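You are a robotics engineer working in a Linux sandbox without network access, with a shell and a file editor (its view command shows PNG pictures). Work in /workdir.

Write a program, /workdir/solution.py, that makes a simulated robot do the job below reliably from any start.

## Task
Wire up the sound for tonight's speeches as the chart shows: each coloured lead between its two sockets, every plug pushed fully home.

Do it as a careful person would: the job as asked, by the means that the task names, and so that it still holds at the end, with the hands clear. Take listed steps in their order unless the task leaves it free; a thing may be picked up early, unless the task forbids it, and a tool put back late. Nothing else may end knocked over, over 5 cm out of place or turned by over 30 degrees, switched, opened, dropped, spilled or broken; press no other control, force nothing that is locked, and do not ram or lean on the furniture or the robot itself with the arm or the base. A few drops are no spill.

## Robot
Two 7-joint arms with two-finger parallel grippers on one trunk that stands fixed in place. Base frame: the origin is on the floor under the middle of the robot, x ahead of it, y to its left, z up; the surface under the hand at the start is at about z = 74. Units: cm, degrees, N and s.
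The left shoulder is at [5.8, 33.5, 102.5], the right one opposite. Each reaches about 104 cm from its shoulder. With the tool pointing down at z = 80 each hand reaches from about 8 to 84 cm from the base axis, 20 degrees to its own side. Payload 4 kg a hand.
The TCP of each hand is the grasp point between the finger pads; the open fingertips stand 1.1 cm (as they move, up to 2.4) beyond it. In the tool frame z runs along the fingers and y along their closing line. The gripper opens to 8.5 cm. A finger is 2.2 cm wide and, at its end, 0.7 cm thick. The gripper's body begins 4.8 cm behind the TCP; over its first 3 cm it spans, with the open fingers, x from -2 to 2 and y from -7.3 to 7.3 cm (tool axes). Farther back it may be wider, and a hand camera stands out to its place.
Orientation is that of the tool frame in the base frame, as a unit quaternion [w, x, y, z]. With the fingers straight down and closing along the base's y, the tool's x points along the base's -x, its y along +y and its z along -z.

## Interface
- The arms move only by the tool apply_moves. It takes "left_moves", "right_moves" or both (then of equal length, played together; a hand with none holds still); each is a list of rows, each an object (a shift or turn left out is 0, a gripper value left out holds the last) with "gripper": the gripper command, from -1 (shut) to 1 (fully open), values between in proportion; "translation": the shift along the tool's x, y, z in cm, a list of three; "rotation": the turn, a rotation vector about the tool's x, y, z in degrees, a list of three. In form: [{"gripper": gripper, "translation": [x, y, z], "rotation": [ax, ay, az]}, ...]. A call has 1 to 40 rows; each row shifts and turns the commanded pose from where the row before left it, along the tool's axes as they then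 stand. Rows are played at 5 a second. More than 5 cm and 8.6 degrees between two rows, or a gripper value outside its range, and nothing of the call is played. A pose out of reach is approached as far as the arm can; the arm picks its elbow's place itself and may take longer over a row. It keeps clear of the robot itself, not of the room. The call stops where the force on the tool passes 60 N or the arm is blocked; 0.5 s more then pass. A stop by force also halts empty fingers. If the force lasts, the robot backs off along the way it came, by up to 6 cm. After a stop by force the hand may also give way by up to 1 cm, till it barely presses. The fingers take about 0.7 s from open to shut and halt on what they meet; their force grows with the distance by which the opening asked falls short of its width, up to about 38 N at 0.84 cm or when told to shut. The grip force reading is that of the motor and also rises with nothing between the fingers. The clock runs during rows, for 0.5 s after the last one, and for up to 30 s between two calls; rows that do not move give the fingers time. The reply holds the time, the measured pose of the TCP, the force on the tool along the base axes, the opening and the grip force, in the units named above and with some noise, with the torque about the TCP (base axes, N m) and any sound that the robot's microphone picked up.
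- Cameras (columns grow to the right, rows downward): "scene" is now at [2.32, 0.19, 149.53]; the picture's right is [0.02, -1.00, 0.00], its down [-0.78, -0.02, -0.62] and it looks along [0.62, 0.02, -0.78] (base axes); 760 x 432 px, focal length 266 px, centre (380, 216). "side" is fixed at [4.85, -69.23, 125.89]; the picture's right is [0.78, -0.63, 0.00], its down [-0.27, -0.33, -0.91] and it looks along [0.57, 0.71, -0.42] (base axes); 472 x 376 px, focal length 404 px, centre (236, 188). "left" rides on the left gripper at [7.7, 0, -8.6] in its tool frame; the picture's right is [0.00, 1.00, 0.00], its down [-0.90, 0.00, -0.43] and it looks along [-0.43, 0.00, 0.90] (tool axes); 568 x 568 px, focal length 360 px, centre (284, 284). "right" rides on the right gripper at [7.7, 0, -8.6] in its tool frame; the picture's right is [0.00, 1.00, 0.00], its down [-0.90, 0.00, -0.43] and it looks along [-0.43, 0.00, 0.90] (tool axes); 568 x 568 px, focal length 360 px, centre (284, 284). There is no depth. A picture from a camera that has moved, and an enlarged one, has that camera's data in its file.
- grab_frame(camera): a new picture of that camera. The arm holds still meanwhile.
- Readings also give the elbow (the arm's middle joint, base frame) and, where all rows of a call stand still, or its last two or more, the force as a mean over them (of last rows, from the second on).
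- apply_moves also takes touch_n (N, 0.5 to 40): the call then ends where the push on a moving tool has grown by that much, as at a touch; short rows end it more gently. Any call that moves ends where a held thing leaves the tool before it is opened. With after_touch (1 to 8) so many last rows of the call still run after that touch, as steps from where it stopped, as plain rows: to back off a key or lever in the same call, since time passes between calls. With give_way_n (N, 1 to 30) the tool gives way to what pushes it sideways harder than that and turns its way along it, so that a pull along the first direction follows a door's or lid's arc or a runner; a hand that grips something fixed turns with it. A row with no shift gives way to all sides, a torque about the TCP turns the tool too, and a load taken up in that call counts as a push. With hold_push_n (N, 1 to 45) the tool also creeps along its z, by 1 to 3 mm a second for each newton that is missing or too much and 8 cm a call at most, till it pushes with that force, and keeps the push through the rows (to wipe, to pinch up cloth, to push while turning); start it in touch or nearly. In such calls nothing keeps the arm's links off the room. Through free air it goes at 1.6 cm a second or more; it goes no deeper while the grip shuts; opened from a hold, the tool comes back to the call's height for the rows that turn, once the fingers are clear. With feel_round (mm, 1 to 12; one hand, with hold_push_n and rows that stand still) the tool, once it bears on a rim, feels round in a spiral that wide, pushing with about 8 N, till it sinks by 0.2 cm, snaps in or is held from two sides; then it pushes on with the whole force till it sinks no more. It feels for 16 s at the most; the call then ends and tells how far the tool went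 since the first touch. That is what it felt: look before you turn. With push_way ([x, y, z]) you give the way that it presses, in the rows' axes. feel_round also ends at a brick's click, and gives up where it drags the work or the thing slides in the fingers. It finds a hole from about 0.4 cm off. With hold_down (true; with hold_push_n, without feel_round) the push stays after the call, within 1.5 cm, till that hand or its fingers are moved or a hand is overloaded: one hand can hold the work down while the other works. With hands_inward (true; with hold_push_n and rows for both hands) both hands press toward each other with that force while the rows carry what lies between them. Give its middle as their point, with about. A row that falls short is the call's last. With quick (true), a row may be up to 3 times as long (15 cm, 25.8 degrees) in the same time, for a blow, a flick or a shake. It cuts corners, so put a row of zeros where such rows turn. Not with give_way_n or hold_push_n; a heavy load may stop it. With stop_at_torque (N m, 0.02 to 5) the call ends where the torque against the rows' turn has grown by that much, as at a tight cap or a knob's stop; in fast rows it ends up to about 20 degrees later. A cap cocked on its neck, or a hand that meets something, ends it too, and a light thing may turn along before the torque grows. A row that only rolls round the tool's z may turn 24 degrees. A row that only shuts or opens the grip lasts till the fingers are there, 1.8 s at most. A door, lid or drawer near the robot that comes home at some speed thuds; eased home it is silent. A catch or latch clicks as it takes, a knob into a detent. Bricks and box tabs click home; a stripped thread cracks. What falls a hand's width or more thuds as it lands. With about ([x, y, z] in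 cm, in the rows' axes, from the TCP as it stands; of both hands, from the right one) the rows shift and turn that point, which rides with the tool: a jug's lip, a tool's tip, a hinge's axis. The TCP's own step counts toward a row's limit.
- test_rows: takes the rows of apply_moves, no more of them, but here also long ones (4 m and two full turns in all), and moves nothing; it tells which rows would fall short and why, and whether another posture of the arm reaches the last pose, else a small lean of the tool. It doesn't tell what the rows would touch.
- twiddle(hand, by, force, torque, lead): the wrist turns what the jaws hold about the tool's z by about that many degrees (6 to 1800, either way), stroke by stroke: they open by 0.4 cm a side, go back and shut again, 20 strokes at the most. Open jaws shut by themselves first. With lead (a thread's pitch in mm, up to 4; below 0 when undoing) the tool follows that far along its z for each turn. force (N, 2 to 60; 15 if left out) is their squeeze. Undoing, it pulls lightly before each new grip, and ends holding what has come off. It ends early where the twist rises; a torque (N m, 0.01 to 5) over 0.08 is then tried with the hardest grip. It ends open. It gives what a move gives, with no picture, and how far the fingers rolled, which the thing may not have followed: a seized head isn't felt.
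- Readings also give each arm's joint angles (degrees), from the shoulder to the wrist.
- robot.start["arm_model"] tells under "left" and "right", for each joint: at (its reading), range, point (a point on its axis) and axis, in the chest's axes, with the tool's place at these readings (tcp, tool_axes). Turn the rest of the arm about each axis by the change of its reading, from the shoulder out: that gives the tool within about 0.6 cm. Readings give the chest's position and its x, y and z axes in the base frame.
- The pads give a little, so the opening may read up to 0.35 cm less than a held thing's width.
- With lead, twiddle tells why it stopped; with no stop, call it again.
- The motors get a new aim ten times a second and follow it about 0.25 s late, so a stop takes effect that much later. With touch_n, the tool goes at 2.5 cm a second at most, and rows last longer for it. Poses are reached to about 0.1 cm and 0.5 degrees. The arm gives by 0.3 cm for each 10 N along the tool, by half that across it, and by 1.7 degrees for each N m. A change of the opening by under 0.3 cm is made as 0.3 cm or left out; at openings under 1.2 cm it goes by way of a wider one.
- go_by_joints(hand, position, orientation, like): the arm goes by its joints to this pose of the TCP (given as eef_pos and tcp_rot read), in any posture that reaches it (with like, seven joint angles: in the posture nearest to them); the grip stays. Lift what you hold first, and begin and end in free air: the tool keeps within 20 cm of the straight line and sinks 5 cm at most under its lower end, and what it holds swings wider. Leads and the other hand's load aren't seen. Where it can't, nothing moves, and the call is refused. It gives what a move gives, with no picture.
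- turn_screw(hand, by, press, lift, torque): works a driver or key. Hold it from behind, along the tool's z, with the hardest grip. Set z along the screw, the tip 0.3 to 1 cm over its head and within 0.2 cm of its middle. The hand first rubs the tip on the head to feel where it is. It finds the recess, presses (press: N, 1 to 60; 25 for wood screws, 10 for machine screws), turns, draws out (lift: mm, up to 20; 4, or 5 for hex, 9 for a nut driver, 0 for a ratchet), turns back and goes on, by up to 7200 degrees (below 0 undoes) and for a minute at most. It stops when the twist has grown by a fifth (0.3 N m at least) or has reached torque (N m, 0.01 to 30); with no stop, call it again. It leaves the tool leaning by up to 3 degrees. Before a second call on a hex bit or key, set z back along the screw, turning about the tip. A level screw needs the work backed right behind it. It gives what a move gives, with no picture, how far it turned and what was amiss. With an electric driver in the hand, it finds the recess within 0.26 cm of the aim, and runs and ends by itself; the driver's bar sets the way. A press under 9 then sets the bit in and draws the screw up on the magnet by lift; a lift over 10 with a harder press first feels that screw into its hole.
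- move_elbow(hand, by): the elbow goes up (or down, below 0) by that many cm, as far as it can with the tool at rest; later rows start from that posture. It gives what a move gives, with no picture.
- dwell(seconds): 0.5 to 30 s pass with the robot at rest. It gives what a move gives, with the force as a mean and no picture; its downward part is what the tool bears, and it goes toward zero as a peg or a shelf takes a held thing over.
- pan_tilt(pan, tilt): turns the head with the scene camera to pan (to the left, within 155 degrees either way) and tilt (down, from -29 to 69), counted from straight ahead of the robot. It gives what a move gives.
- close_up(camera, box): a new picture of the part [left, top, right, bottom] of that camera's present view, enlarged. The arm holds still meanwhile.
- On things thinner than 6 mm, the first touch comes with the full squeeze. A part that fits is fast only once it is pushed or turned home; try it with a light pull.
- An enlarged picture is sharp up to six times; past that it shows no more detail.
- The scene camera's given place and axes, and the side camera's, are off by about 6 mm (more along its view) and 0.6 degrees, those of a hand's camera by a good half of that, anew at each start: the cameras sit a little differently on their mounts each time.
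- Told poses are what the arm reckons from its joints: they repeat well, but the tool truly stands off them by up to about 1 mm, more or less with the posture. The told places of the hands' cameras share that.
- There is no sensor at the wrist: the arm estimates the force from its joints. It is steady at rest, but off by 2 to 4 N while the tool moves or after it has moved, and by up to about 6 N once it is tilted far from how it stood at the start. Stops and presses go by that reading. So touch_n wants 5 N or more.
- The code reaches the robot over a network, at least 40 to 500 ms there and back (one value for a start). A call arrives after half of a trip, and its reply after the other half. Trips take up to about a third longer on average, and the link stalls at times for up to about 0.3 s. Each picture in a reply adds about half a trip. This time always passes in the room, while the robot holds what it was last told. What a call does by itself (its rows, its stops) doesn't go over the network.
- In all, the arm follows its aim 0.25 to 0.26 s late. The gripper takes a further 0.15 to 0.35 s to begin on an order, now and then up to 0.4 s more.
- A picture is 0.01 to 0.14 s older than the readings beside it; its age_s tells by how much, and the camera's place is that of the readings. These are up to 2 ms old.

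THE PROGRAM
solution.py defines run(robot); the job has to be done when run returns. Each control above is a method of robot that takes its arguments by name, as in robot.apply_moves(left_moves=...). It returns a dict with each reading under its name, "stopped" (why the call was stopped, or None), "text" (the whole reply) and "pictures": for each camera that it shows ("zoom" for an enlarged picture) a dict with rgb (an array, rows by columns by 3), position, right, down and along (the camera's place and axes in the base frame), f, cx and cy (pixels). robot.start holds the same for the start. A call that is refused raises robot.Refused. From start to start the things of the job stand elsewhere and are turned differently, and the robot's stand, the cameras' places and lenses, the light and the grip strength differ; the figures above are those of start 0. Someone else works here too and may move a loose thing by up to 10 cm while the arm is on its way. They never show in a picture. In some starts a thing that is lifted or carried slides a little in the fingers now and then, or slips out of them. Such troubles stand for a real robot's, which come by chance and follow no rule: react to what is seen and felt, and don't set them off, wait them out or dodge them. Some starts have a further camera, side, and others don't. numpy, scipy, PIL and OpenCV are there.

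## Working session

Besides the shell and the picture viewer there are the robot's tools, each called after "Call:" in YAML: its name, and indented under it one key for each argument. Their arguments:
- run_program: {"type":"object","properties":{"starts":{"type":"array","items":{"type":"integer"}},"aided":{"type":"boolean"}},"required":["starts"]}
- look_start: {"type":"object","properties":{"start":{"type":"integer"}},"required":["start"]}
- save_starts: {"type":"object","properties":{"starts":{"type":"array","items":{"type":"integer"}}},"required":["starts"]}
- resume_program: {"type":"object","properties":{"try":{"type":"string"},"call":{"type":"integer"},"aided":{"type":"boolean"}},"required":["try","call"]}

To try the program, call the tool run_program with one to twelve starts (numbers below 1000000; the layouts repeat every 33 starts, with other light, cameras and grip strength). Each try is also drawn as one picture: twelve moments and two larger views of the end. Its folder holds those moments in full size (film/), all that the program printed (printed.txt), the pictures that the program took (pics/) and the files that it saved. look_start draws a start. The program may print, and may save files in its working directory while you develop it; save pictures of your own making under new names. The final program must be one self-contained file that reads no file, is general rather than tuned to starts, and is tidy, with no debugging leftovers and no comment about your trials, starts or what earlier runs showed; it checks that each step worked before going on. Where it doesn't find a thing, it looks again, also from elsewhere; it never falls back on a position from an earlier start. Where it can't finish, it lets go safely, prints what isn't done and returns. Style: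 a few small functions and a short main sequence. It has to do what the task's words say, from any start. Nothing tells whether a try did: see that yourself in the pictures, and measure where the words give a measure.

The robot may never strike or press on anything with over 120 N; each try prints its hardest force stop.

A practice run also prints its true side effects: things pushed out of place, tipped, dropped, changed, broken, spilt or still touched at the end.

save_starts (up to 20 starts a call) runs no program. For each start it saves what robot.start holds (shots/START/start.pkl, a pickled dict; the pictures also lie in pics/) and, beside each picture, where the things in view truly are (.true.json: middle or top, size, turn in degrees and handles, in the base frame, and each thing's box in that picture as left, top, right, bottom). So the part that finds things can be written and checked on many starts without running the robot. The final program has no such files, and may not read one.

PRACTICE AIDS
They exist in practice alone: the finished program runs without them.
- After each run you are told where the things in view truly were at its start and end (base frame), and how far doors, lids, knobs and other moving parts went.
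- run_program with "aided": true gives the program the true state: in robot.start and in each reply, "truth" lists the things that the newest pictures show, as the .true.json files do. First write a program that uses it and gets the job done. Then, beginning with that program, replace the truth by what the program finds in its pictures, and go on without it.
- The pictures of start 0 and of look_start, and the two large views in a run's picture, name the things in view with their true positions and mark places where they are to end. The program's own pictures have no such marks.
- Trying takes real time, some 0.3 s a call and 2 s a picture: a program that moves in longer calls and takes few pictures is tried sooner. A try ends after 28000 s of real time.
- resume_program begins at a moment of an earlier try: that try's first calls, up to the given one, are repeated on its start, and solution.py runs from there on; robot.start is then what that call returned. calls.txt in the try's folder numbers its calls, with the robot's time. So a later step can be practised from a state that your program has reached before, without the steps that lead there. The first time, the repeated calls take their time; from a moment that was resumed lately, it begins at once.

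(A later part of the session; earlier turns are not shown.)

```bash
cd /workdir; cat f.sh; wc solution.py; awk 'length>120' solution.py | wc -l; sed -n 1,400p solution.py
```

```text
cd /workdir; cat src/[a-g]_*.py | grep -v '#DEV$' > ${1:-solution.py}; python3 -m pyflakes ${1:-solution.py} 2>/dev/null || python3 -m py_compile ${1:-solution.py}; grep -nE "\b(note|keep|truth|shot)\(" ${1:-solution.py}
 1181  7299 58611 solution.py
0
"""Wire up the sound units as the chart shows.

The head camera reads the chart and maps the leads. The hand cameras measure the sockets and the
plug between the fingers. Each plug is freed if need be, picked up, lined up and pushed home.
Lengths are in cm, angles in degrees and forces in N, all in the robot's base frame.
"""
from collections import Counter, namedtuple
from contextlib import contextmanager, suppress
from itertools import product

import cv2
import numpy as np
from scipy import ndimage
from scipy.optimize import least_squares
from scipy.sparse.csgraph import dijkstra, minimum_spanning_tree
from scipy.spatial.distance import cdist
from scipy.spatial.transform import Rotation

X, Y, Z = np.eye(3)
SIDE = {"left": 1, "right": -1}
TABLE = 74.0
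SOCKET_HEIGHT = 3.2
RING_RADIUS = 0.95
BODY = 3.0  # length of a plug's body
SLEEVE = 1.0  # length of the cone between body and cord
CELL = 0.1  # grid step of the table maps

Kind = namedtuple("Kind", "radius pin pin_radius hue")
KINDS = {
    "white": Kind(0.6, 1.0, 0.275, None),
    "yellow": Kind(0.7, 3.0, 0.32, 50),
    "red": Kind(0.7, 3.0, 0.32, 2),
    "green": Kind(0.6, 1.4, 0.175, 135),
    "blue": Kind(0.6, 1.4, 0.175, 210),
}
LABEL = {colour: number for number, colour in enumerate(KINDS, 1)}
SOCKETS = 2 * len(KINDS)


class Setback(Exception):
    """A step did not work."""


def unit(v):
    return v / np.maximum(np.linalg.norm(v, axis=-1, keepdims=True), 1e-9)


def heading(yaw):
    return np.array([np.cos(np.radians(yaw)), np.sin(np.radians(yaw)), 0.0])


def yaw_of(v):
    return float(np.degrees(np.arctan2(v[1], v[0])))


def sheet(origin, row_axis, rows, column_axis, columns):
    """A plane grid of points."""
    return origin + np.multiply.outer(rows, row_axis)[:, None] + np.multiply.outer(columns, column_axis)


# ---------------------------------------------------------------- pictures

def project(pic, points):
    d = points - pic["position"]
    scale = pic["f"] / np.maximum(d @ pic["along"], 1e-3)
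    return np.stack([pic["cx"] + scale * (d @ pic["right"]), pic["cy"] + scale * (d @ pic["down"])], -1)


def remounted(pic, error):
    """The picture with its camera shifted by error[:3] and turned by error[3:], in its own axes."""
    axes = np.c_[pic["right"], pic["down"], pic["along"]]
    right, down, along = (axes @ Rotation.from_rotvec(error[3:], degrees=True).as_matrix()).T
    return dict(pic, position=pic["position"] + axes @ error[:3], right=right, down=down, along=along)


def sample(image, pixels):
    at = (pixels - 0.5).astype(np.float32)
    return cv2.remap(image.astype(np.float32), at[..., 0], at[..., 1], cv2.INTER_LINEAR)


def inset(pic, pixels):
    """How far pixels lie inside the picture's border."""
    return np.minimum(pixels, pic["rgb"].shape[1::-1] - pixels).min(-1)


def flatten(pics, grid):
    """What the pictures show at a grid of points; black where none shows it."""
    image, best = np.zeros(grid.shape, np.float32), np.ones(grid.shape[:2])
    for pic in pics:
        pixels = project(pic, grid)
        depth = inset(pic, pixels)
        image = np.where((depth > best)[..., None], sample(pic["rgb"], pixels), image)
        best = np.maximum(best, depth)
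    return image


class Camera:
    """A camera whose pictures are corrected for how it sits on its mount."""

    def __init__(self, robot, name):
        self.robot, self.name, self.error = robot, name, np.zeros(6)

    def picture(self):
        return remounted(self.robot.grab_frame(camera=self.name)["pictures"][self.name], self.error)

    def close_up(self, view, points):
        """An enlarged picture of that part of the present view which holds the points."""
        pixels = project(view, np.reshape(points, (-1, 3)))
        size = np.array(view["rgb"].shape[1::-1])
        low = np.clip(pixels.min(0), 0, size - 40)
        box = [int(v) for v in (*low, *np.clip(pixels.max(0), low + 40, size))]
        return remounted(self.robot.close_up(camera=self.name, box=box)["pictures"]["zoom"], self.error)


# ---------------------------------------------------------------- arms

FINGERTIP = 2.35  # how far the nearly shut fingertips stand beyond the TCP
POSTURE = [-77, 30, -61, 105, -150, -62, 5]  # a parked arm's joints: elbow out, wrist free to turn far both ways


def attitude(yaw, tilt=0.0, lean=0.0):
    """Fingers down, the camera behind them as seen along yaw; tilt swings them ahead, lean to the left."""
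    return Rotation.from_euler("xyz", [lean, -tilt, yaw], degrees=True).as_matrix() @ np.diag([-1.0, 1, -1])


def hand_outline(gap):
    """Points on the outside of the hand, in its own frame."""
    sections = [(FINGERTIP, -1.1, 1.1, gap / 2 + 0.75), (0.8, -1.1, 1.1, gap / 2 + 1.4),
                (-1.0, -1.2, 1.2, gap / 2 + 1.7), (-2.2, -1.6, 1.6, gap / 2 + 3.2), (-4.8, -2, 2, gap / 2 + 4.6),
                (-7.5, -2, 2, 6.5), (-7.9, -3.8, 3.8, 4.3), (-14, -4.6, 4.6, 4.6)]
    points = [(x, y, z) for z, low, high, wide in sections for x in (low, high) for y in np.linspace(-wide, wide, 7)]
    return np.array(points + [(x, y, z) for x in (6, 11) for y in (-2.5, 2.5) for z in (-7.5, -12)])


class Arm:
    """One arm, with the pose that it was last told to take."""

    def __init__(self, robot, name):
        self.robot, self.name = robot, name
        self.reading, self.sounds = robot.start, []
        self.aim, self.gap, self.parked = self.pose(), 8.5, False
        self.camera = Camera(robot, name)
        self.shoulder = np.add(robot.start["chest position"], robot.start["arm_model"][name]["point"][1])
        self.sockets = {}

    def read(self, what):
        return np.array(self.reading[f"{self.name}_{what}"], float)

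    def pose(self):
        return self.read("eef_pos"), Rotation.from_quat(np.roll(self.read("tcp_rot"), -1)).as_matrix()

    def place(self, point):
        """Where a point of the tool stands."""
        position, rotation = self.pose()
        return position + rotation @ point

    def heard(self, sound):
        return any(sound in line for line in self.sounds)

    def play(self, rows, **options):
        """Play rows; tell whether they were stopped or fell short."""
        self.reading = self.robot.apply_moves(**{f"{self.name}_moves": rows}, **options)
        self.parked = False
        self.sounds += [line for line in self.reading["text"].splitlines() if line.startswith("heard")]
        halted = bool(self.reading["stopped"]) or "out of reach" in self.reading["text"]
        if halted:
            self.aim = self.pose()
        return halted

    def move(self, position, rotation=None, step=4.0, gap=None, **options):
        """Go straight to a pose, by step cm a row; tell whether the move ended early."""
        start, turned = self.aim
        rotation = turned if rotation is None else rotation
        turn = Rotation.from_matrix(rotation @ turned.T).as_rotvec()
        count = 1 + int(max(np.linalg.norm(position - start) / step,
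                            np.degrees(np.linalg.norm(turn)) / min(8, 3 * step)))
        rows = []
        for i in range(count):
            axes = Rotation.from_rotvec(turn * i / count).as_matrix() @ turned
            rows.append({"translation": ((position - start) @ axes / count).tolist(),
                         "rotation": (np.degrees(turn) @ axes / count).tolist()})
        if gap is not None:
            self.gap, rows[0]["gripper"] = gap, gap / 4.25 - 1
        self.aim = position, rotation
        return any(self.play(rows[first:first + 40], **options) for first in range(0, count, 40))

    def go(self, *pose, **options):
        """A move that has to arrive."""
        if self.move(*pose, **options):
            raise Setback(f"the {self.name} arm was held up")

    def shift(self, vector, **options):
        return self.move(self.aim[0] + vector, **options)

    def settle(self, position, rotation, point, tolerance):
        """Correct by small steps till a point of the tool stands where that pose puts it."""
        for _ in range(4):
            miss = position + rotation @ point - self.place(point)
            if np.linalg.norm(miss) < tolerance:
                break
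            self.shift(miss * min(0.7, 0.3 / np.linalg.norm(miss)))

    def look(self):
        """A picture from the hand's camera, taken once the arm has come to rest."""
        self.reading = self.robot.dwell(seconds=0.7)
        return self.camera.picture()

    def grip(self, gap):
        self.gap = gap
        self.play([{"gripper": gap / 4.25 - 1}])
        return self.read("finger_gap")

    def release(self):
        self.grip(min(8.5, float(self.read("finger_gap")) + 1.3))
        self.aim = self.pose()

    def reaches(self, position, rotation):
        wrist = position - 31 * rotation[:, 2] - self.shoulder
        twist = SIDE[self.name] * (yaw_of(-rotation[:, 0]) - yaw_of(wrist))
        return 27 < np.linalg.norm(wrist) < 71 and -185 < twist < 160

    def give_way(self):
        """Go a little the way that a cord pulls the hand."""
        self.shift(unit(self.read("wrist_force") * [1, 1, 0]) * 2.5, touch_n=15)

    def park(self):
        """Rise clear of the leads and go to the side of the table, out of the head camera's view."""
        for pull in range(8, 40, 3):
            if not self.shift(Z * max(0.0, TABLE + 18 - self.aim[0][2]), touch_n=pull):
                break
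            self.give_way()
        else:
            raise Setback(f"the {self.name} hand is caught")
        self.go(np.array([38, SIDE[self.name] * 55, TABLE + 20]), attitude(0))
        if abs(self.read("joint angles") - POSTURE).max() > 20:
            with suppress(self.robot.Refused):
                self.reading = self.robot.go_by_joints(
                    hand=self.name, position=self.aim[0].tolist(), orientation=[0, 0, 1, 0], like=POSTURE)
            self.aim = self.pose()
        self.parked = True


# ---------------------------------------------------------------- sockets and chart

def edge_field(image, blur, floor):
    """Edge directions as complex numbers of twice their angle; a clear edge has length 1."""
    image = cv2.GaussianBlur(image.astype(np.float32), (0, 0), blur)
    slope = (cv2.Sobel(image, cv2.CV_32F, 1, 0) + 1j * cv2.Sobel(image, cv2.CV_32F, 0, 1)) / 8
    return (slope ** 2).mean(2) / ((abs(slope) ** 2).mean(2) + floor ** 2)


def roundness(image, radius):
    """For each pixel, how much of a circle of that radius lies around it (1 at most)."""
    edges = edge_field(image, 1.0, 1.5)
    span = np.arange(-int(radius) - 3, int(radius) + 4)
    offset = np.add.outer(1j * span, span)
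    ring = np.exp(-(abs(offset) - radius) ** 2 / 2)
    kernel = ring * np.exp(2j * np.angle(offset)) / ring.sum()
    return sum(cv2.filter2D(part(edges).copy(), -1, part(kernel).copy()) for part in (np.real, np.imag))


def row_of_circles(image, radius):
    """(row, column) of one circle for each socket, in a nearly level line from left to right."""
    score = np.max([roundness(image, radius * size) for size in (0.88, 1, 1.12)], 0)
    peaks = np.argwhere((score == ndimage.maximum_filter(score, int(2 * radius))) & (score > 0.3))
    peaks = peaks[np.argsort(-score[tuple(peaks.T)])][:80]
    lines = []
    for first in peaks[:20]:
        for slope in np.arange(-0.2, 0.2, 0.004):
            on_line = peaks[abs((peaks - first) @ [1, -slope]) < radius / 2][:SOCKETS]
            if len(on_line) == SOCKETS:
                lines.append((score[tuple(on_line.T)].min(), on_line[np.argsort(on_line[:, 1])]))
    quality, circles = max(lines, key=lambda line: line[0], default=(0, None))
    if quality < 0.6:
        raise Setback("the row of sockets is not in sight")
    return circles


def spot_sockets(head, distance):
    """Rough places of the sockets, from left to right, and the pictures that show them."""
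    view = head.picture()
    grid = sheet(X * distance, Z, np.arange(TABLE + 18, TABLE - 12, -0.1), Y, np.arange(60, -60, -0.1))
    pics = [head.close_up(view, part) for part in (grid[:, :620], grid[:, -620:])]
    rays = grid[tuple(row_of_circles(flatten(pics, grid), RING_RADIUS / 0.1).T)] - view["position"]
    return view["position"] + rays * (TABLE + SOCKET_HEIGHT - view["position"][2]) / rays[:, 2:], pics


def read_chart(head, sockets):
    """The colour that the chart behind the units gives to each socket, from left to right."""
    grid = sheet(sockets.mean(0) + X * 16, Z, np.arange(50, 12, -0.1), Y, np.arange(38, -38, -0.1))
    image = flatten([head.close_up(head.picture(), grid)], grid)
    dots = cv2.blur(image, (7, 7))[tuple(row_of_circles(image, 8.3).T)]
    hue, saturation, _ = cv2.cvtColor((dots / dots[dots.min(1).argmax()])[None], cv2.COLOR_RGB2HSV)[0].T
    tinted = [colour for colour, kind in KINDS.items() if kind.hue]
    colours = ["white" if s < 0.25 else min(tinted, key=lambda colour: hue_gap(h, colour))
               for h, s in zip(hue, saturation)]
    if any(colours.count(colour) != 2 for colour in KINDS):
        raise Setback("the chart could not be read")
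    return colours


def hue_gap(hue, colour):
    return abs((hue - KINDS[colour].hue + 180) % 360 - 180)


def find_ring(pic, guess, along, span):
    """The pixel of the middle of a socket's ring near the guess, or None if it is not in full view."""
    steps = np.arange(-span - 1.2, span + 1.2, 0.06)
    grid = sheet(guess, Z, steps, along, steps)
    score = roundness(flatten([pic], grid), RING_RADIUS / 0.06) * (np.linalg.norm(grid - guess, axis=2) < span)
    middle = grid[np.unravel_index(score.argmax(), score.shape)]
    angles, radii = np.radians(np.arange(0, 360, 5)), RING_RADIUS + np.arange(-0.25, 0.25, 0.005)
    terms = np.c_[np.cos(angles), np.sin(angles), np.cos(2 * angles), np.sin(2 * angles), np.ones(72)]
    spokes = middle + (terms[:, :2] @ [along, Z])[:, None] * radii[:, None]
    change = ndimage.gaussian_filter1d(flatten([pic], spokes), 7, axis=1, order=1)
    rim = radii[np.linalg.norm(change, axis=2).argmax(1)]
    fit = least_squares(lambda c: terms @ c - rim, [0, 0, 0, 0, RING_RADIUS], loss="cauchy", f_scale=0.02)
    if score.max() < 0.5 or np.mean(abs(fit.fun) < 0.06) < 0.75:
        return None
    return project(pic, middle + fit.x[:2] @ [along, Z])


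class Bench:
    """The row of units and the table top in front of it."""

    UNIT_HEIGHT, KNOB_HEIGHT, SPEAKER_HEIGHT = 7.0, 9.5, 18.5
    SPEAKER, SPEAKER_HALF_WIDTH = 7, 5.7  # the speaker has the eighth socket from the left

    def __init__(self, sockets, wiring):
        self.sockets, self.wiring = sockets, wiring
        self.origin = np.r_[sockets.mean(0)[:2], TABLE]
        self.yaw = yaw_of(sockets[0] - sockets[-1]) - 90
        self.inward, self.along = heading(self.yaw), heading(self.yaw + 90)
        self.front_edge, self.ends = 40.0, (-64.0, 64.0)
        self.filled = set()  # sockets with a plug in them
        self.home = set()  # those of them whose plug was found to be fully home
        self.mishaps = []  # places where the fingers have had no luck

    def pair(self, colour):
        """A lead's left and right socket."""
        return [socket for socket in range(SOCKETS) if self.wiring[socket] == colour]

    def tethered(self, colour):
        """Whether a lead is plugged in at one end at least."""
        return not self.filled.isdisjoint(self.pair(colour))

    def outward(self, socket):
        """The way from a lead's other socket to this one."""
        return unit(self.sockets[socket] - self.sockets[self.pair(self.wiring[socket])].mean(0))

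    def mishaps_at(self, point):
        return sum(np.linalg.norm(point - place) < 1.5 for place in self.mishaps)

    @contextmanager
    def trying(self, point):
        """Remember a place if what is done there goes wrong."""
        self.mishaps.append(point)
        yield
        self.mishaps.pop()

    def depth(self, points):
        """Distance in front of the units' faces."""
        return (self.origin - points) @ self.inward

    def margin(self, points):
        """Distance from the table's free edges."""
        across = (points - self.origin) @ self.along
        return np.minimum.reduce([self.front_edge - self.depth(points), across - self.ends[0], self.ends[1] - across])

    def top_view(self, head):
        """The table top as a flat image, its grid and the pictures it was made of."""
        grid = sheet(self.origin + Z * 0.5, -self.inward, np.arange(-6, self.front_edge + 1, CELL),
                     self.along, np.arange(self.ends[1], self.ends[0], -CELL))
        view = head.picture()
        pics = [head.close_up(view, grid[:, max(part[0] - 10, 0):part[-1] + 10])
                for part in np.array_split(np.arange(grid.shape[1]), 2)]
        return flatten(pics, grid), grid, pics

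    def find_edges(self, head):
        image, grid, _ = self.top_view(head)
        depth, across = self.depth(grid[:, 0]), (grid[0] - self.origin) @ self.along
        rows, columns = (depth > 3) & (depth < 18), abs(across) < 35
        hsv = cv2.cvtColor(image / np.median(image[rows][:, columns], (0, 1)), cv2.COLOR_RGB2HSV)
        grey = (hsv[..., 1] < 0.2) & (hsv[..., 2] > 0.35)
        self.front_edge = depth[grey[:, columns].mean(1) > 0.5].max() - 0.9
        self.ends = tuple(across[grey[rows].mean(0) > 0.5][[-1, 0]])

    def blocks(self, points, room=0.3):
        """Whether any of the points comes too near a unit or a plug that sits in its socket."""
        depth, height = self.depth(points) - room, points[:, 2] - TABLE - room
        aside = abs((points[:, None] - self.sockets) @ self.along) - room
        hit = (depth < 0) & (height < self.UNIT_HEIGHT) | (depth < -2) & (height < self.KNOB_HEIGHT) | (depth < -8)
        hit |= (depth < 0.3) & (aside[:, self.SPEAKER] < self.SPEAKER_HALF_WIDTH) & (height < self.SPEAKER_HEIGHT)
        hit |= (depth < 7) & (aside[:, list(self.filled)] < 0.8).any(1) & (height < SOCKET_HEIGHT + 0.7)
        return bool(hit.any())


def fit_camera(pics, bench, free):
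    """A camera's mounting error, and the places of the sockets that it saw well, which it may correct if free."""
    sockets = bench.sockets
```

```bash
cd /workdir; sed -n 400,800p solution.py
```

```text
    sockets = bench.sockets

    def places(guess):
        if not free:
            return sockets
        x, z = guess[6:10].reshape(2, 2) @ [np.ones(SOCKETS), sockets[:, 1] / 100]
        return np.c_[x + sockets[:, 0].mean(), guess[10:] + sockets[:, 1], z + sockets[:, 2].mean()]

    def sight(guess, span):
        views = [(pic, remounted(pic, guess[:6])) for pic in pics]
        seen = [(pic, socket, find_ring(view, place, bench.along, span)) for pic, view in views
                for socket, place in enumerate(places(guess)) if inset(view, project(view, place)) > 15]
        return [sighting for sighting in seen if sighting[2] is not None]

    def misses(guess):
        at = places(guess)
        return np.array([project(remounted(pic, guess[:6]), at[socket]) - pixel for pic, socket, pixel in sightings])

    best = np.zeros(10 + SOCKETS)
    for span in (2.8, 1.2, 0.4):
        sightings = sight(best, span)
        if len(sightings) < 7:
            raise Setback("the sockets could not be measured")
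        for noise in (5 * span, 2 * span):
            best = least_squares(lambda guess: np.r_[misses(guess).ravel() / noise, guess[:6] / 0.6, guess[6:] / 3],
                                 best, loss="cauchy").x
    fitting = Counter(socket for (_, socket, _), miss in zip(sightings, misses(best)) if np.linalg.norm(miss) < 3)
    return best[:6], {socket: places(best)[socket] for socket, count in fitting.items() if count > 1}


def measure_sockets(arm, bench):
    """Look at the sockets on this arm's side from several poses, which also calibrates its camera."""
    side = SIDE[arm.name]
    own = bench.sockets[side * bench.sockets[:, 1] > -8]
    middle, outward = (own[0] + own[-1]) / 2, side * (own[0] - own[-1]) / 2
    pics = []
    for depth, aside, height, yaw, tilt in ((14, 0.9, 13, 0, 20), (10, 0.75, 7, 20, 18), (10, 1.05, 7, -35, 18),
                                            (10, 0.5, 13, -65, 0), (9, 0.1, 5, 0, 28), (14, -0.7, 13, -10, 20),
                                            (10, -0.8, 7, 15, 20), (10, -0.1, 13, 65, 0)):
        arm.move(middle - bench.inward * depth + outward * aside + Z * height,
                 attitude(bench.yaw + side * yaw, tilt), gap=8.5)
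        pics.append(arm.look())
    arm.park()
    arm.camera.error, arm.sockets = fit_camera(pics, bench, free=True)


def get_bearings(robot, head, arms):
    """Find the units, read the chart and measure the sockets."""
    for pan, tilt, distance in ((0, 45, 65), (0, 42, 75), (5, 47, 55), (-5, 44, 65)):
        try:
            for camera in (head, *(arm.camera for arm in arms)):
                camera.error = np.zeros(6)
            robot.pan_tilt(pan=pan, tilt=tilt)
            rough, pics = spot_sockets(head, distance)
            wiring = read_chart(head, rough)
            for arm in arms:
                measure_sockets(arm, Bench(rough, wiring))
            places = [[arm.sockets[socket] for arm in arms if socket in arm.sockets] for socket in range(SOCKETS)]
            if not all(places):
                raise Setback("a socket was not measured")
            bench = Bench(np.array([np.mean(seen, 0) for seen in places]), wiring)
            head.error, _ = fit_camera(pics, bench, free=False)
            bench.find_edges(head)
            return bench
        except Setback as setback:
            print(f"Looking again: {setback}.")
    raise Setback("the units and their chart were not found")


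# ---------------------------------------------------------------- leads on the table

Plug = namedtuple("Plug", "colour front axis")  # middle of the body's front face; the way the pin points
Cord = namedtuple("Cord", "points way distance")  # places on a cord; way and distance to one of its ends


def classify(ratio):
    """Lead labels for colours given as a ratio to the bare table's."""
    hue, saturation, value = cv2.split(cv2.cvtColor(ratio.astype(np.float32), cv2.COLOR_RGB2HSV))
    vivid = (ndimage.grey_closing(saturation, 5) > 0.33) & (saturation > 0.15) & (value > 0.45)  # highlights included
    labels = np.zeros(hue.shape, np.uint8)
    for colour, kind in KINDS.items():
        if kind.hue:
            labels[(hue_gap(hue, colour) < 22) & vivid] = LABEL[colour]
        else:
            labels[(ratio.min(2) > 1.14) & (saturation < 0.2)] = LABEL[colour]
    return labels


def bare_table(image, valid):
    """The image as it would be without the leads, shadows included."""
    def smooth(layer):
        return cv2.blur(cv2.blur(layer.astype(np.float32), (21, 21)), (21, 21))

    overall = np.median(image[valid], 0)
    ground = rough = cv2.medianBlur(np.where(valid[..., None], image, overall).astype(np.uint8), 61) + np.float32(0.5)
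    for _ in range(3):
        _, saturation, value = cv2.split(cv2.cvtColor(image / ground, cv2.COLOR_RGB2HSV))
        bare = valid & (saturation < 0.12) & (value < 1.12) & (value > 0.75)
        ground = (smooth(image * bare[..., None]) + 0.01 * rough) / (smooth(bare)[..., None] + 0.01)
    return ground


def patch(start, end, inner, outer, step=0.15):
    """Points along + 1j * across that fill two strips, one on each side of an axis."""
    across = np.linspace(inner, outer, 2 + int((outer - inner) / step))
    return np.add.outer(np.linspace(start, end, 2 + int((end - start) / step)), 1j * np.r_[across, -across]).ravel()


class Map:
    """Which lead covers each cell of a piece of the table, and the plugs that lie there."""

    METAL, UNSEEN = 6, 7

    def __init__(self, bench, image, grid):
        self.grid, self.corner = grid, grid[0, 0]
        self.axes = unit(np.array([grid[1, 0], grid[0, 1]]) - self.corner)
        valid = image.any(2) & (bench.depth(grid) > 0.6) & (bench.margin(grid) > 0.5)
        ground = bare_table(image, valid)
        self.grey = np.median(ground[valid], 0)
        self.labels = np.where(valid, cv2.medianBlur(classify(image / ground), 3), self.UNSEEN)
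        self.plugs, self.tall = {}, np.zeros_like(self.labels)
        for colour in reversed(KINDS):  # white comes last, as the other plugs' pins shine white
            self.plugs[colour] = self.find_plugs(colour)
            for plug in self.plugs[colour]:
                pin = self.cells(plug.front, plug.axis, patch(0.1, KINDS[colour].pin + 0.3, 0, 0.4, 0.05))
                self.labels[pin] = np.where(self.labels[pin] > LABEL["white"], self.labels[pin], self.METAL)
                body = self.cells(plug.front, plug.axis, patch(-BODY - SLEEVE / 2, 0, 0, KINDS[colour].radius, 0.05))
                self.tall[pin] = self.tall[body] = LABEL[colour]

    def flat(self, vector):
        return complex(*(self.axes @ vector))

    def cells(self, origin, axis, shape):
        at = (self.flat(origin - self.corner) + self.flat(axis) * shape) / CELL
        return tuple(np.clip(np.rint(v).astype(int), 0, n - 1) for v, n in zip((at.real, at.imag), self.labels.shape))

    def clutter(self, origin, axis, shape, ignore, metal=True):
        """The share of a patch on which lies anything but the named lead; pins count if metal."""
        harmless = 0, self.UNSEEN, LABEL.get(ignore, 0), 0 if metal else self.METAL
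        return 1 - np.isin(self.labels[self.cells(origin, axis, shape)], harmless).mean()

    def find_plugs(self, colour):
        """The plugs of a colour, the clearest first."""
        own = self.labels == LABEL[colour]
        bulk = cv2.blur(own.astype(np.float32), (11, 11))
        fits, plugs = [], []
        while bulk.max() > 0.72 and len(fits) < 6:
            seed = self.grid[np.unravel_index(bulk.argmax(), bulk.shape)]
            score, plug = self.fit_plug(colour, own, seed)
            fits.append((score, plug))
            bulk[self.cells(plug.front, plug.axis, patch(-BODY - SLEEVE, 0.3, 0, 0.8, 0.05))] = 0
            bulk[self.cells(seed, X, patch(-1, 1, 0, 1, 0.05))] = 0
        for score, plug in sorted(fits, key=lambda fit: -fit[0]):
            if score > 0.55 and own[self.cells(plug.front, plug.axis, patch(-BODY, 0, 0, 0.45))].mean() > 0.5:
                plugs.append(plug)
                own[self.cells(plug.front, plug.axis, patch(-2 * BODY, 0, 0, 0.7, 0.05))] = False
        return plugs

    def fit_plug(self, colour, own, seed):
        """Lay a plug's outline over a thick spot of its colour."""
        radius, half = KINDS[colour].radius, BODY / 2
        outside = cv2.GaussianBlur(own.astype(np.float32), (0, 0), 1.2)
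        inside = cv2.GaussianBlur(np.where(own, 1, 0.4 * (self.labels > 0)).astype(np.float32), (0, 0), 1.2)
        zones = [(inside, 0.8, patch(0.1 - half, half - 0.1, 0.1, radius - 0.1, 0.25)),
                 (inside, 0.25, patch(-half - 1.8, -half - 0.3, 0.03, 0.1, 0.25)),
                 (outside, -0.35, patch(-half - 0.8, half, radius + 0.15, radius + 0.35, 0.25)),
                 (outside, -0.35, patch(half + 0.15, half + 0.8, 0.1, radius, 0.25))]
        place, turn = self.flat(seed - self.corner), 0.0
        for shifts, turns in ((np.arange(-1.5, 1.6, 0.25), np.arange(0, 360, 10)),
                              (np.arange(-0.25, 0.26, 0.05), np.arange(-8, 9, 1))):
            places = (place + np.add.outer(shifts, 1j * shifts)).ravel()
            ways = np.exp(1j * np.radians(turn + turns))
            score = 0
            for layer, weight, shape in zones:
                at = (places[:, None, None] + ways[:, None] * shape) / CELL
                score = score + weight * ndimage.map_coordinates(layer, [at.real, at.imag], order=1).mean(2)
            i, j = np.unravel_index(score.argmax(), score.shape)
            place, turn = places[i], turn + turns[j]
        axis = heading(turn)[:2] @ self.axes
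        return score.max(), Plug(colour, self.corner + [place.real, place.imag] @ self.axes + axis * half, axis)

    def cord(self, colour, start):
        """Follow a lead from its place nearest to start, also where other leads cover it."""
        own = self.labels == LABEL[colour]
        cells = np.argwhere(own)
        _, group, count = np.unique(cells // 6 @ [10000, 1], return_inverse=True, return_counts=True)
        points = np.stack([np.bincount(group, v) / count for v in self.grid[own].T], 1)[count >= 6]
        if len(points) < 8:
            raise Setback(f"the {colour} lead is not in sight")
        near = cdist(points, self.grid[own]) < 0.7
        points = near @ self.grid[own] / near.sum(1, keepdims=True)
        links = minimum_spanning_tree(cdist(points, points) + 1e-6).tocoo()
        hidden = [np.linspace(points[i], points[j], int(2 * gap) + 1)[1:-1]
                  for i, j, gap in zip(links.row, links.col, links.data) if 1 < gap < 6]
        points = np.vstack([points, *hidden])
        gaps = cdist(points, points) + 1e-6
        reach = dijkstra(np.where(gaps < 1.6, gaps, 0), indices=np.linalg.norm(points - start, axis=1).argmin())
        joined = np.isfinite(reach)
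        points, reach, gaps = points[joined], reach[joined], gaps[joined][:, joined]
        pull = (gaps < 1.6) * (reach[:, None] - reach)
        return Cord(points, unit(pull @ points - pull.sum(1, keepdims=True) * points), reach)


# ---------------------------------------------------------------- plugs in the fingers and in the sockets

Arc = namedtuple("Arc", "ahead radius first last count")  # part of a circle round an axis, to both sides of its top


def plug_rims(colour):
    """The rims of a plug that show from behind and above."""
    radius, pin, pin_radius, _ = KINDS[colour]
    return [Arc(-BODY - SLEEVE - 0.02, 0.27, 0, 100, 5), Arc(0.03 - BODY, radius - 0.01, 80, 135, 10),
            Arc(-0.05, radius, 0, 65, 10), Arc(pin - 0.1, pin_radius - 0.035, 0, 70, 5 if pin > 2 else 2)]


def rim_match(pic, arcs, origins, axes, blur):
    """For each pose (origin; axes ahead, aside and up), how well the arcs lie on edges in the picture (1 at most)."""
    ahead, radius, angle = np.array([(arc.ahead, arc.radius, side * angle) for arc in arcs for side in (-1, 1)
                                     for angle in np.radians(np.linspace(arc.first, arc.last, arc.count))]).T
    pixels, onward = (project(pic, origins[:, None] + np.c_[ahead, radius * np.sin(a), radius * np.cos(a)]
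                              @ axes.swapaxes(-1, -2)) for a in (angle, angle + 0.01))
    edges = edge_field(np.sqrt(pic["rgb"] + 4.0), blur, 0.06 / blur ** 0.5)
    column, row = np.clip(pixels.astype(int), 0, np.array(edges.shape[::-1]) - 1).T
    return -(edges[row, column].T * np.exp(-2j * np.angle((onward - pixels) @ [1, 1j]))).real.mean(1)


def fit_held_plug(pic, plug):
    """Shift and tip a plug between the fingers till it fits the picture; both are in the tool's frame."""
    middle, frame = plug.front - plug.axis * BODY / 2, np.c_[plug.axis, Y, np.cross(plug.axis, Y)]
    ray = unit((middle - pic["position"]) * [1, 0, 1])

    def search(start, blur, steps, counts):
        tries = start + (np.indices(2 * np.array(counts) + 1).reshape(4, -1).T - counts) * steps
        axes = Rotation.from_rotvec(np.outer(tries[:, 3], Y), degrees=True).as_matrix() @ frame
        fronts = middle + tries[:, :3] @ [np.cross(ray, Y), ray, Y] + axes[..., 0] * BODY / 2
        surprise = np.linalg.norm(np.c_[(fronts - plug.front) @ frame, tries[:, 3]] / [0.4, 0.3, 0.04, 1], axis=1)
        score = rim_match(pic, plug_rims(plug.colour), fronts, axes, blur) - 0.3 * surprise / (surprise + 2.5)
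        best = score.argmax()
        return score[best], tries[best], Plug(plug.colour, fronts[best], axes[best, :, 0])

    rough = [search(0, 3.5, (0.04, 0.2, 0.05, 1.5), (30, 5, 2, tips))[1] for tips in (0, 14)]
    fits = [search(start, 1.5, (0.01, 0.05, 0.015, 0.3), (5, 6, 4, 7)) for start in rough]
    score, _, held = max(fits, key=lambda fit: fit[0])
    if score < 0.25:
        raise Setback(f"the {plug.colour} plug does not sit well in the fingers")
    return held


def inspect(arm, plug):
    """Measure how the plug sits in the fingers now."""
    view, (position, rotation) = arm.look(), arm.pose()
    area = sheet(plug.front, plug.axis, [-BODY - 2, KINDS[plug.colour].pin + 2], Y, [-1, 1])
    pic = arm.camera.close_up(view, position + area @ rotation.T)
    pic.update({axis: pic[axis] @ rotation for axis in ("right", "down", "along")},
               position=(pic["position"] - position) @ rotation)
    return fit_held_plug(pic, plug)


def occupied(pics, bench, table, socket):
    """Whether the head camera shows a plug of the right colour sticking out of a socket."""
    plug = sheet(bench.sockets[socket], -bench.inward, np.arange(2, 4.3, 0.1), bench.along, [-0.05, 0.05])
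    showing = np.mean(classify(flatten(pics, plug) / table.grey) == LABEL[bench.wiring[socket]])
    return showing > (0.25 if socket in bench.home else 0.7)  # another cord may have come to lie over it


def measure_gap(pic, bench, mouth, colour):
    """Find a socket's ring in a picture, and from there how far the front of its plug stands off."""
    kind, axes = KINDS[colour], np.c_[bench.inward, bench.along, Z]
    steps = np.arange(-0.35, 0.35, 0.01)
    mouths = sheet(mouth, Z, steps, bench.along, steps).reshape(-1, 3)
    mouth = mouths[rim_match(pic, [Arc(0, RING_RADIUS, 2, 110, 20)], mouths, axes, 2).argmax()]
    fronts = sheet(mouth, -bench.inward, np.arange(-0.2, 0.8 * kind.pin, 0.01), bench.along, steps / 3).reshape(-1, 3)
    match = rim_match(pic, [Arc(-0.05, kind.radius, 2, 80, 20)], fronts, axes, 2)
    if match.max() < 0.5:
        raise Setback(f"the {colour} plug did not stay in its socket")
    return (mouth - fronts[match.argmax()]) @ bench.inward


def seat_gap(arm, bench, socket):
    """Measure with the hand camera how far the plug in a socket stands from fully home."""
    mouth, colour = arm.sockets[socket], bench.wiring[socket]
    arm.go(mouth - bench.inward * 5 + Z * 7, attitude(bench.yaw, 15), gap=3.2)
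    area = sheet(mouth, -bench.inward, [-2, KINDS[colour].pin + 5], bench.along, [-1, 1])
    pic = arm.camera.close_up(arm.look(), area)
    return measure_gap(pic, bench, mouth, colour)


# ---------------------------------------------------------------- handling

CARRY_HEIGHT = 6.0
SNAG = 10  # a pull that ends a move with a lead in hand
HOME = 0.15  # a plug whose front stands nearer to its socket than this is fully home


def standing(point, rotation, gap):
    """Where the TCP is when the fingertips stand on the table around a point."""
    lowest = (hand_outline(gap) @ rotation[2]).min()
    return np.r_[(point - rotation[:, 2] * FINGERTIP)[:2], TABLE + 0.1 - lowest]


def can_stand(arm, bench, point, rotation, gap):
    position = standing(point, rotation, gap)
    return (bench.margin(point) > 1 and arm.reaches(position, rotation)
            and not bench.blocks(position + hand_outline(gap) @ rotation.T))


def set_down(arm, point, rotation, gap, leeway):
    """Lower the fingertips till they touch the table, or something less than leeway above it; tell their height."""
    position = standing(point, rotation, gap)

    def touch():
        arm.settle(position + Z * 1.8, rotation, Z * FINGERTIP, 0.12)
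        arm.shift(Z * -2.1, step=0.25, touch_n=6)
        return arm.pose()[0][2] - position[2]

    arm.go(position + Z * 6, rotation, gap=gap)
    arm.go(position + Z * 1.8, step=1, touch_n=8)
    height = touch()
    if gap > 1 and 0.22 < height < 0.6:  # a finger stands on another cord: brush that aside
        arm.shift(Z * -0.15, gap=gap + 2.4)
        arm.go(position + Z * 1.8, step=1)
        arm.grip(gap)
        height = touch()
    arm.shift(Z * 0.08)
    if height > leeway:
        raise Setback("something lies under the fingers")
    return height


def look_closer(arm, bench, point, way, height):
    """Map the table around a point with the hand camera, for things of that height."""
    point = np.r_[point[:2], TABLE + height]
    above = point + way * 2 + Z * 11
    arm.move(above - bench.inward * max(0.0, 8.5 - bench.depth(above)), attitude(yaw_of(way)), gap=6)
    steps = np.arange(-9, 9, CELL)
    grid = sheet(point, -X, steps, -Y, steps)
    return Map(bench, flatten([arm.look()], grid), grid)


def grasp(plug, socket):
    """Where and how the fingers take a plug; they slant more where the tall speaker would be in the hand's way."""
    return plug.front - plug.axis * 1.75, attitude(yaw_of(plug.axis), 15 if socket == Bench.SPEAKER else 8)


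def crowding(table, plug, width):
    """How much of other leads lies within that width beside a plug, where the fingers go."""
    radius = KINDS[plug.colour].radius
    return table.clutter(plug.front, plug.axis, patch(-3.1, -0.7, radius, radius + width), plug.colour)


def close_on(arm, plug):
    """Shut the fingers on a plug's body; tell where it is in the tool's frame."""
    if abs(arm.grip(0) - 2 * KINDS[plug.colour].radius) > 0.15:
        raise Setback(f"the fingers did not close on the {plug.colour} plug alone")
    position, rotation = arm.pose()
    return Plug(plug.colour, (plug.front - position) @ rotation * [1, 0, 1], unit(plug.axis @ rotation * [1, 0, 1]))


def pick(arm, bench, plug, socket):
    """Take hold of a plug on the table; tell where it is in the tool's frame and whether the hold is deep."""
    radius, pin, _, _ = KINDS[plug.colour]
    table = look_closer(arm, bench, plug.front, plug.axis, radius)
    near = [seen for seen in table.plugs[plug.colour]
            if np.linalg.norm(seen.front - plug.front) < 2.5 and seen.axis @ plug.axis > 0.8]
    if not near or not can_stand(arm, bench, *grasp(near[0], socket), 1.6):
        raise Setback(f"the {plug.colour} plug is not where it was seen")
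    plug = near[0]._replace(front=near[0].front - near[0].axis * radius / 3)  # seen from behind, its top juts out
    height = set_down(arm, *grasp(plug, socket), 2 * radius + (0.6 if crowding(table, plug, 1.3) else 1.2), radius)
    if height < 0.25 and crowding(table, plug, 0.3) > 0.15:  # close above a cord that lies against the plug
        arm.shift(Z * (0.3 - height))
        height = 0.3
    held = close_on(arm, plug)
    if table.clutter(plug.front, plug.axis, patch(0.3, pin, 0, 0.1), plug.colour, metal=False) > 0.1:
        arm.go(arm.aim[0] + Z * 0.5 - plug.axis * (pin + 1), touch_n=SNAG)  # draw the pin from under a cord
    return held, height < radius - 0.37


def pin_tip(plug):
    return plug.front + plug.axis * KINDS[plug.colour].pin


def level_pose(plug, tip, yaw):
    """The pose that holds a plug level, its pin's tip at that point."""
    rotation = attitude(yaw, np.degrees(np.arcsin(plug.axis[2])))
    return tip - rotation @ pin_tip(plug), rotation


def carry(arm, bench, plug, socket, draw):
    """Bring a plug before its socket; go past it first if that is needed to draw the other end along by draw."""
    tip = arm.sockets[socket] - bench.inward * 7 + Z * (CARRY_HEIGHT - SOCKET_HEIGHT)
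    (goal, rotation), outward = level_pose(plug, tip, bench.yaw), bench.outward(socket)
    arm.go(np.r_[arm.aim[0][:2], goal[2]], touch_n=SNAG)
    arm.go(arm.aim[0] - bench.inward * max(0.0, 9 - bench.depth(arm.aim[0])), touch_n=SNAG)
    outside = (arm.aim[0] - goal) @ outward
    beyond = [goal - bench.inward * 2 + outward * way for way in np.arange(max(outside, 1), outside + draw - 6)]
    beyond = [place for place in beyond if bench.margin(place) > 2 and arm.reaches(place, rotation)]
    if beyond:
        arm.move(beyond[-1], rotation, touch_n=SNAG)
    elif outside > 10:  # an early turn makes the cord bow away from the units
        arm.go(goal + outward * outside / 2, rotation, touch_n=SNAG)
    if arm.read("finger_gap") < 1:
```

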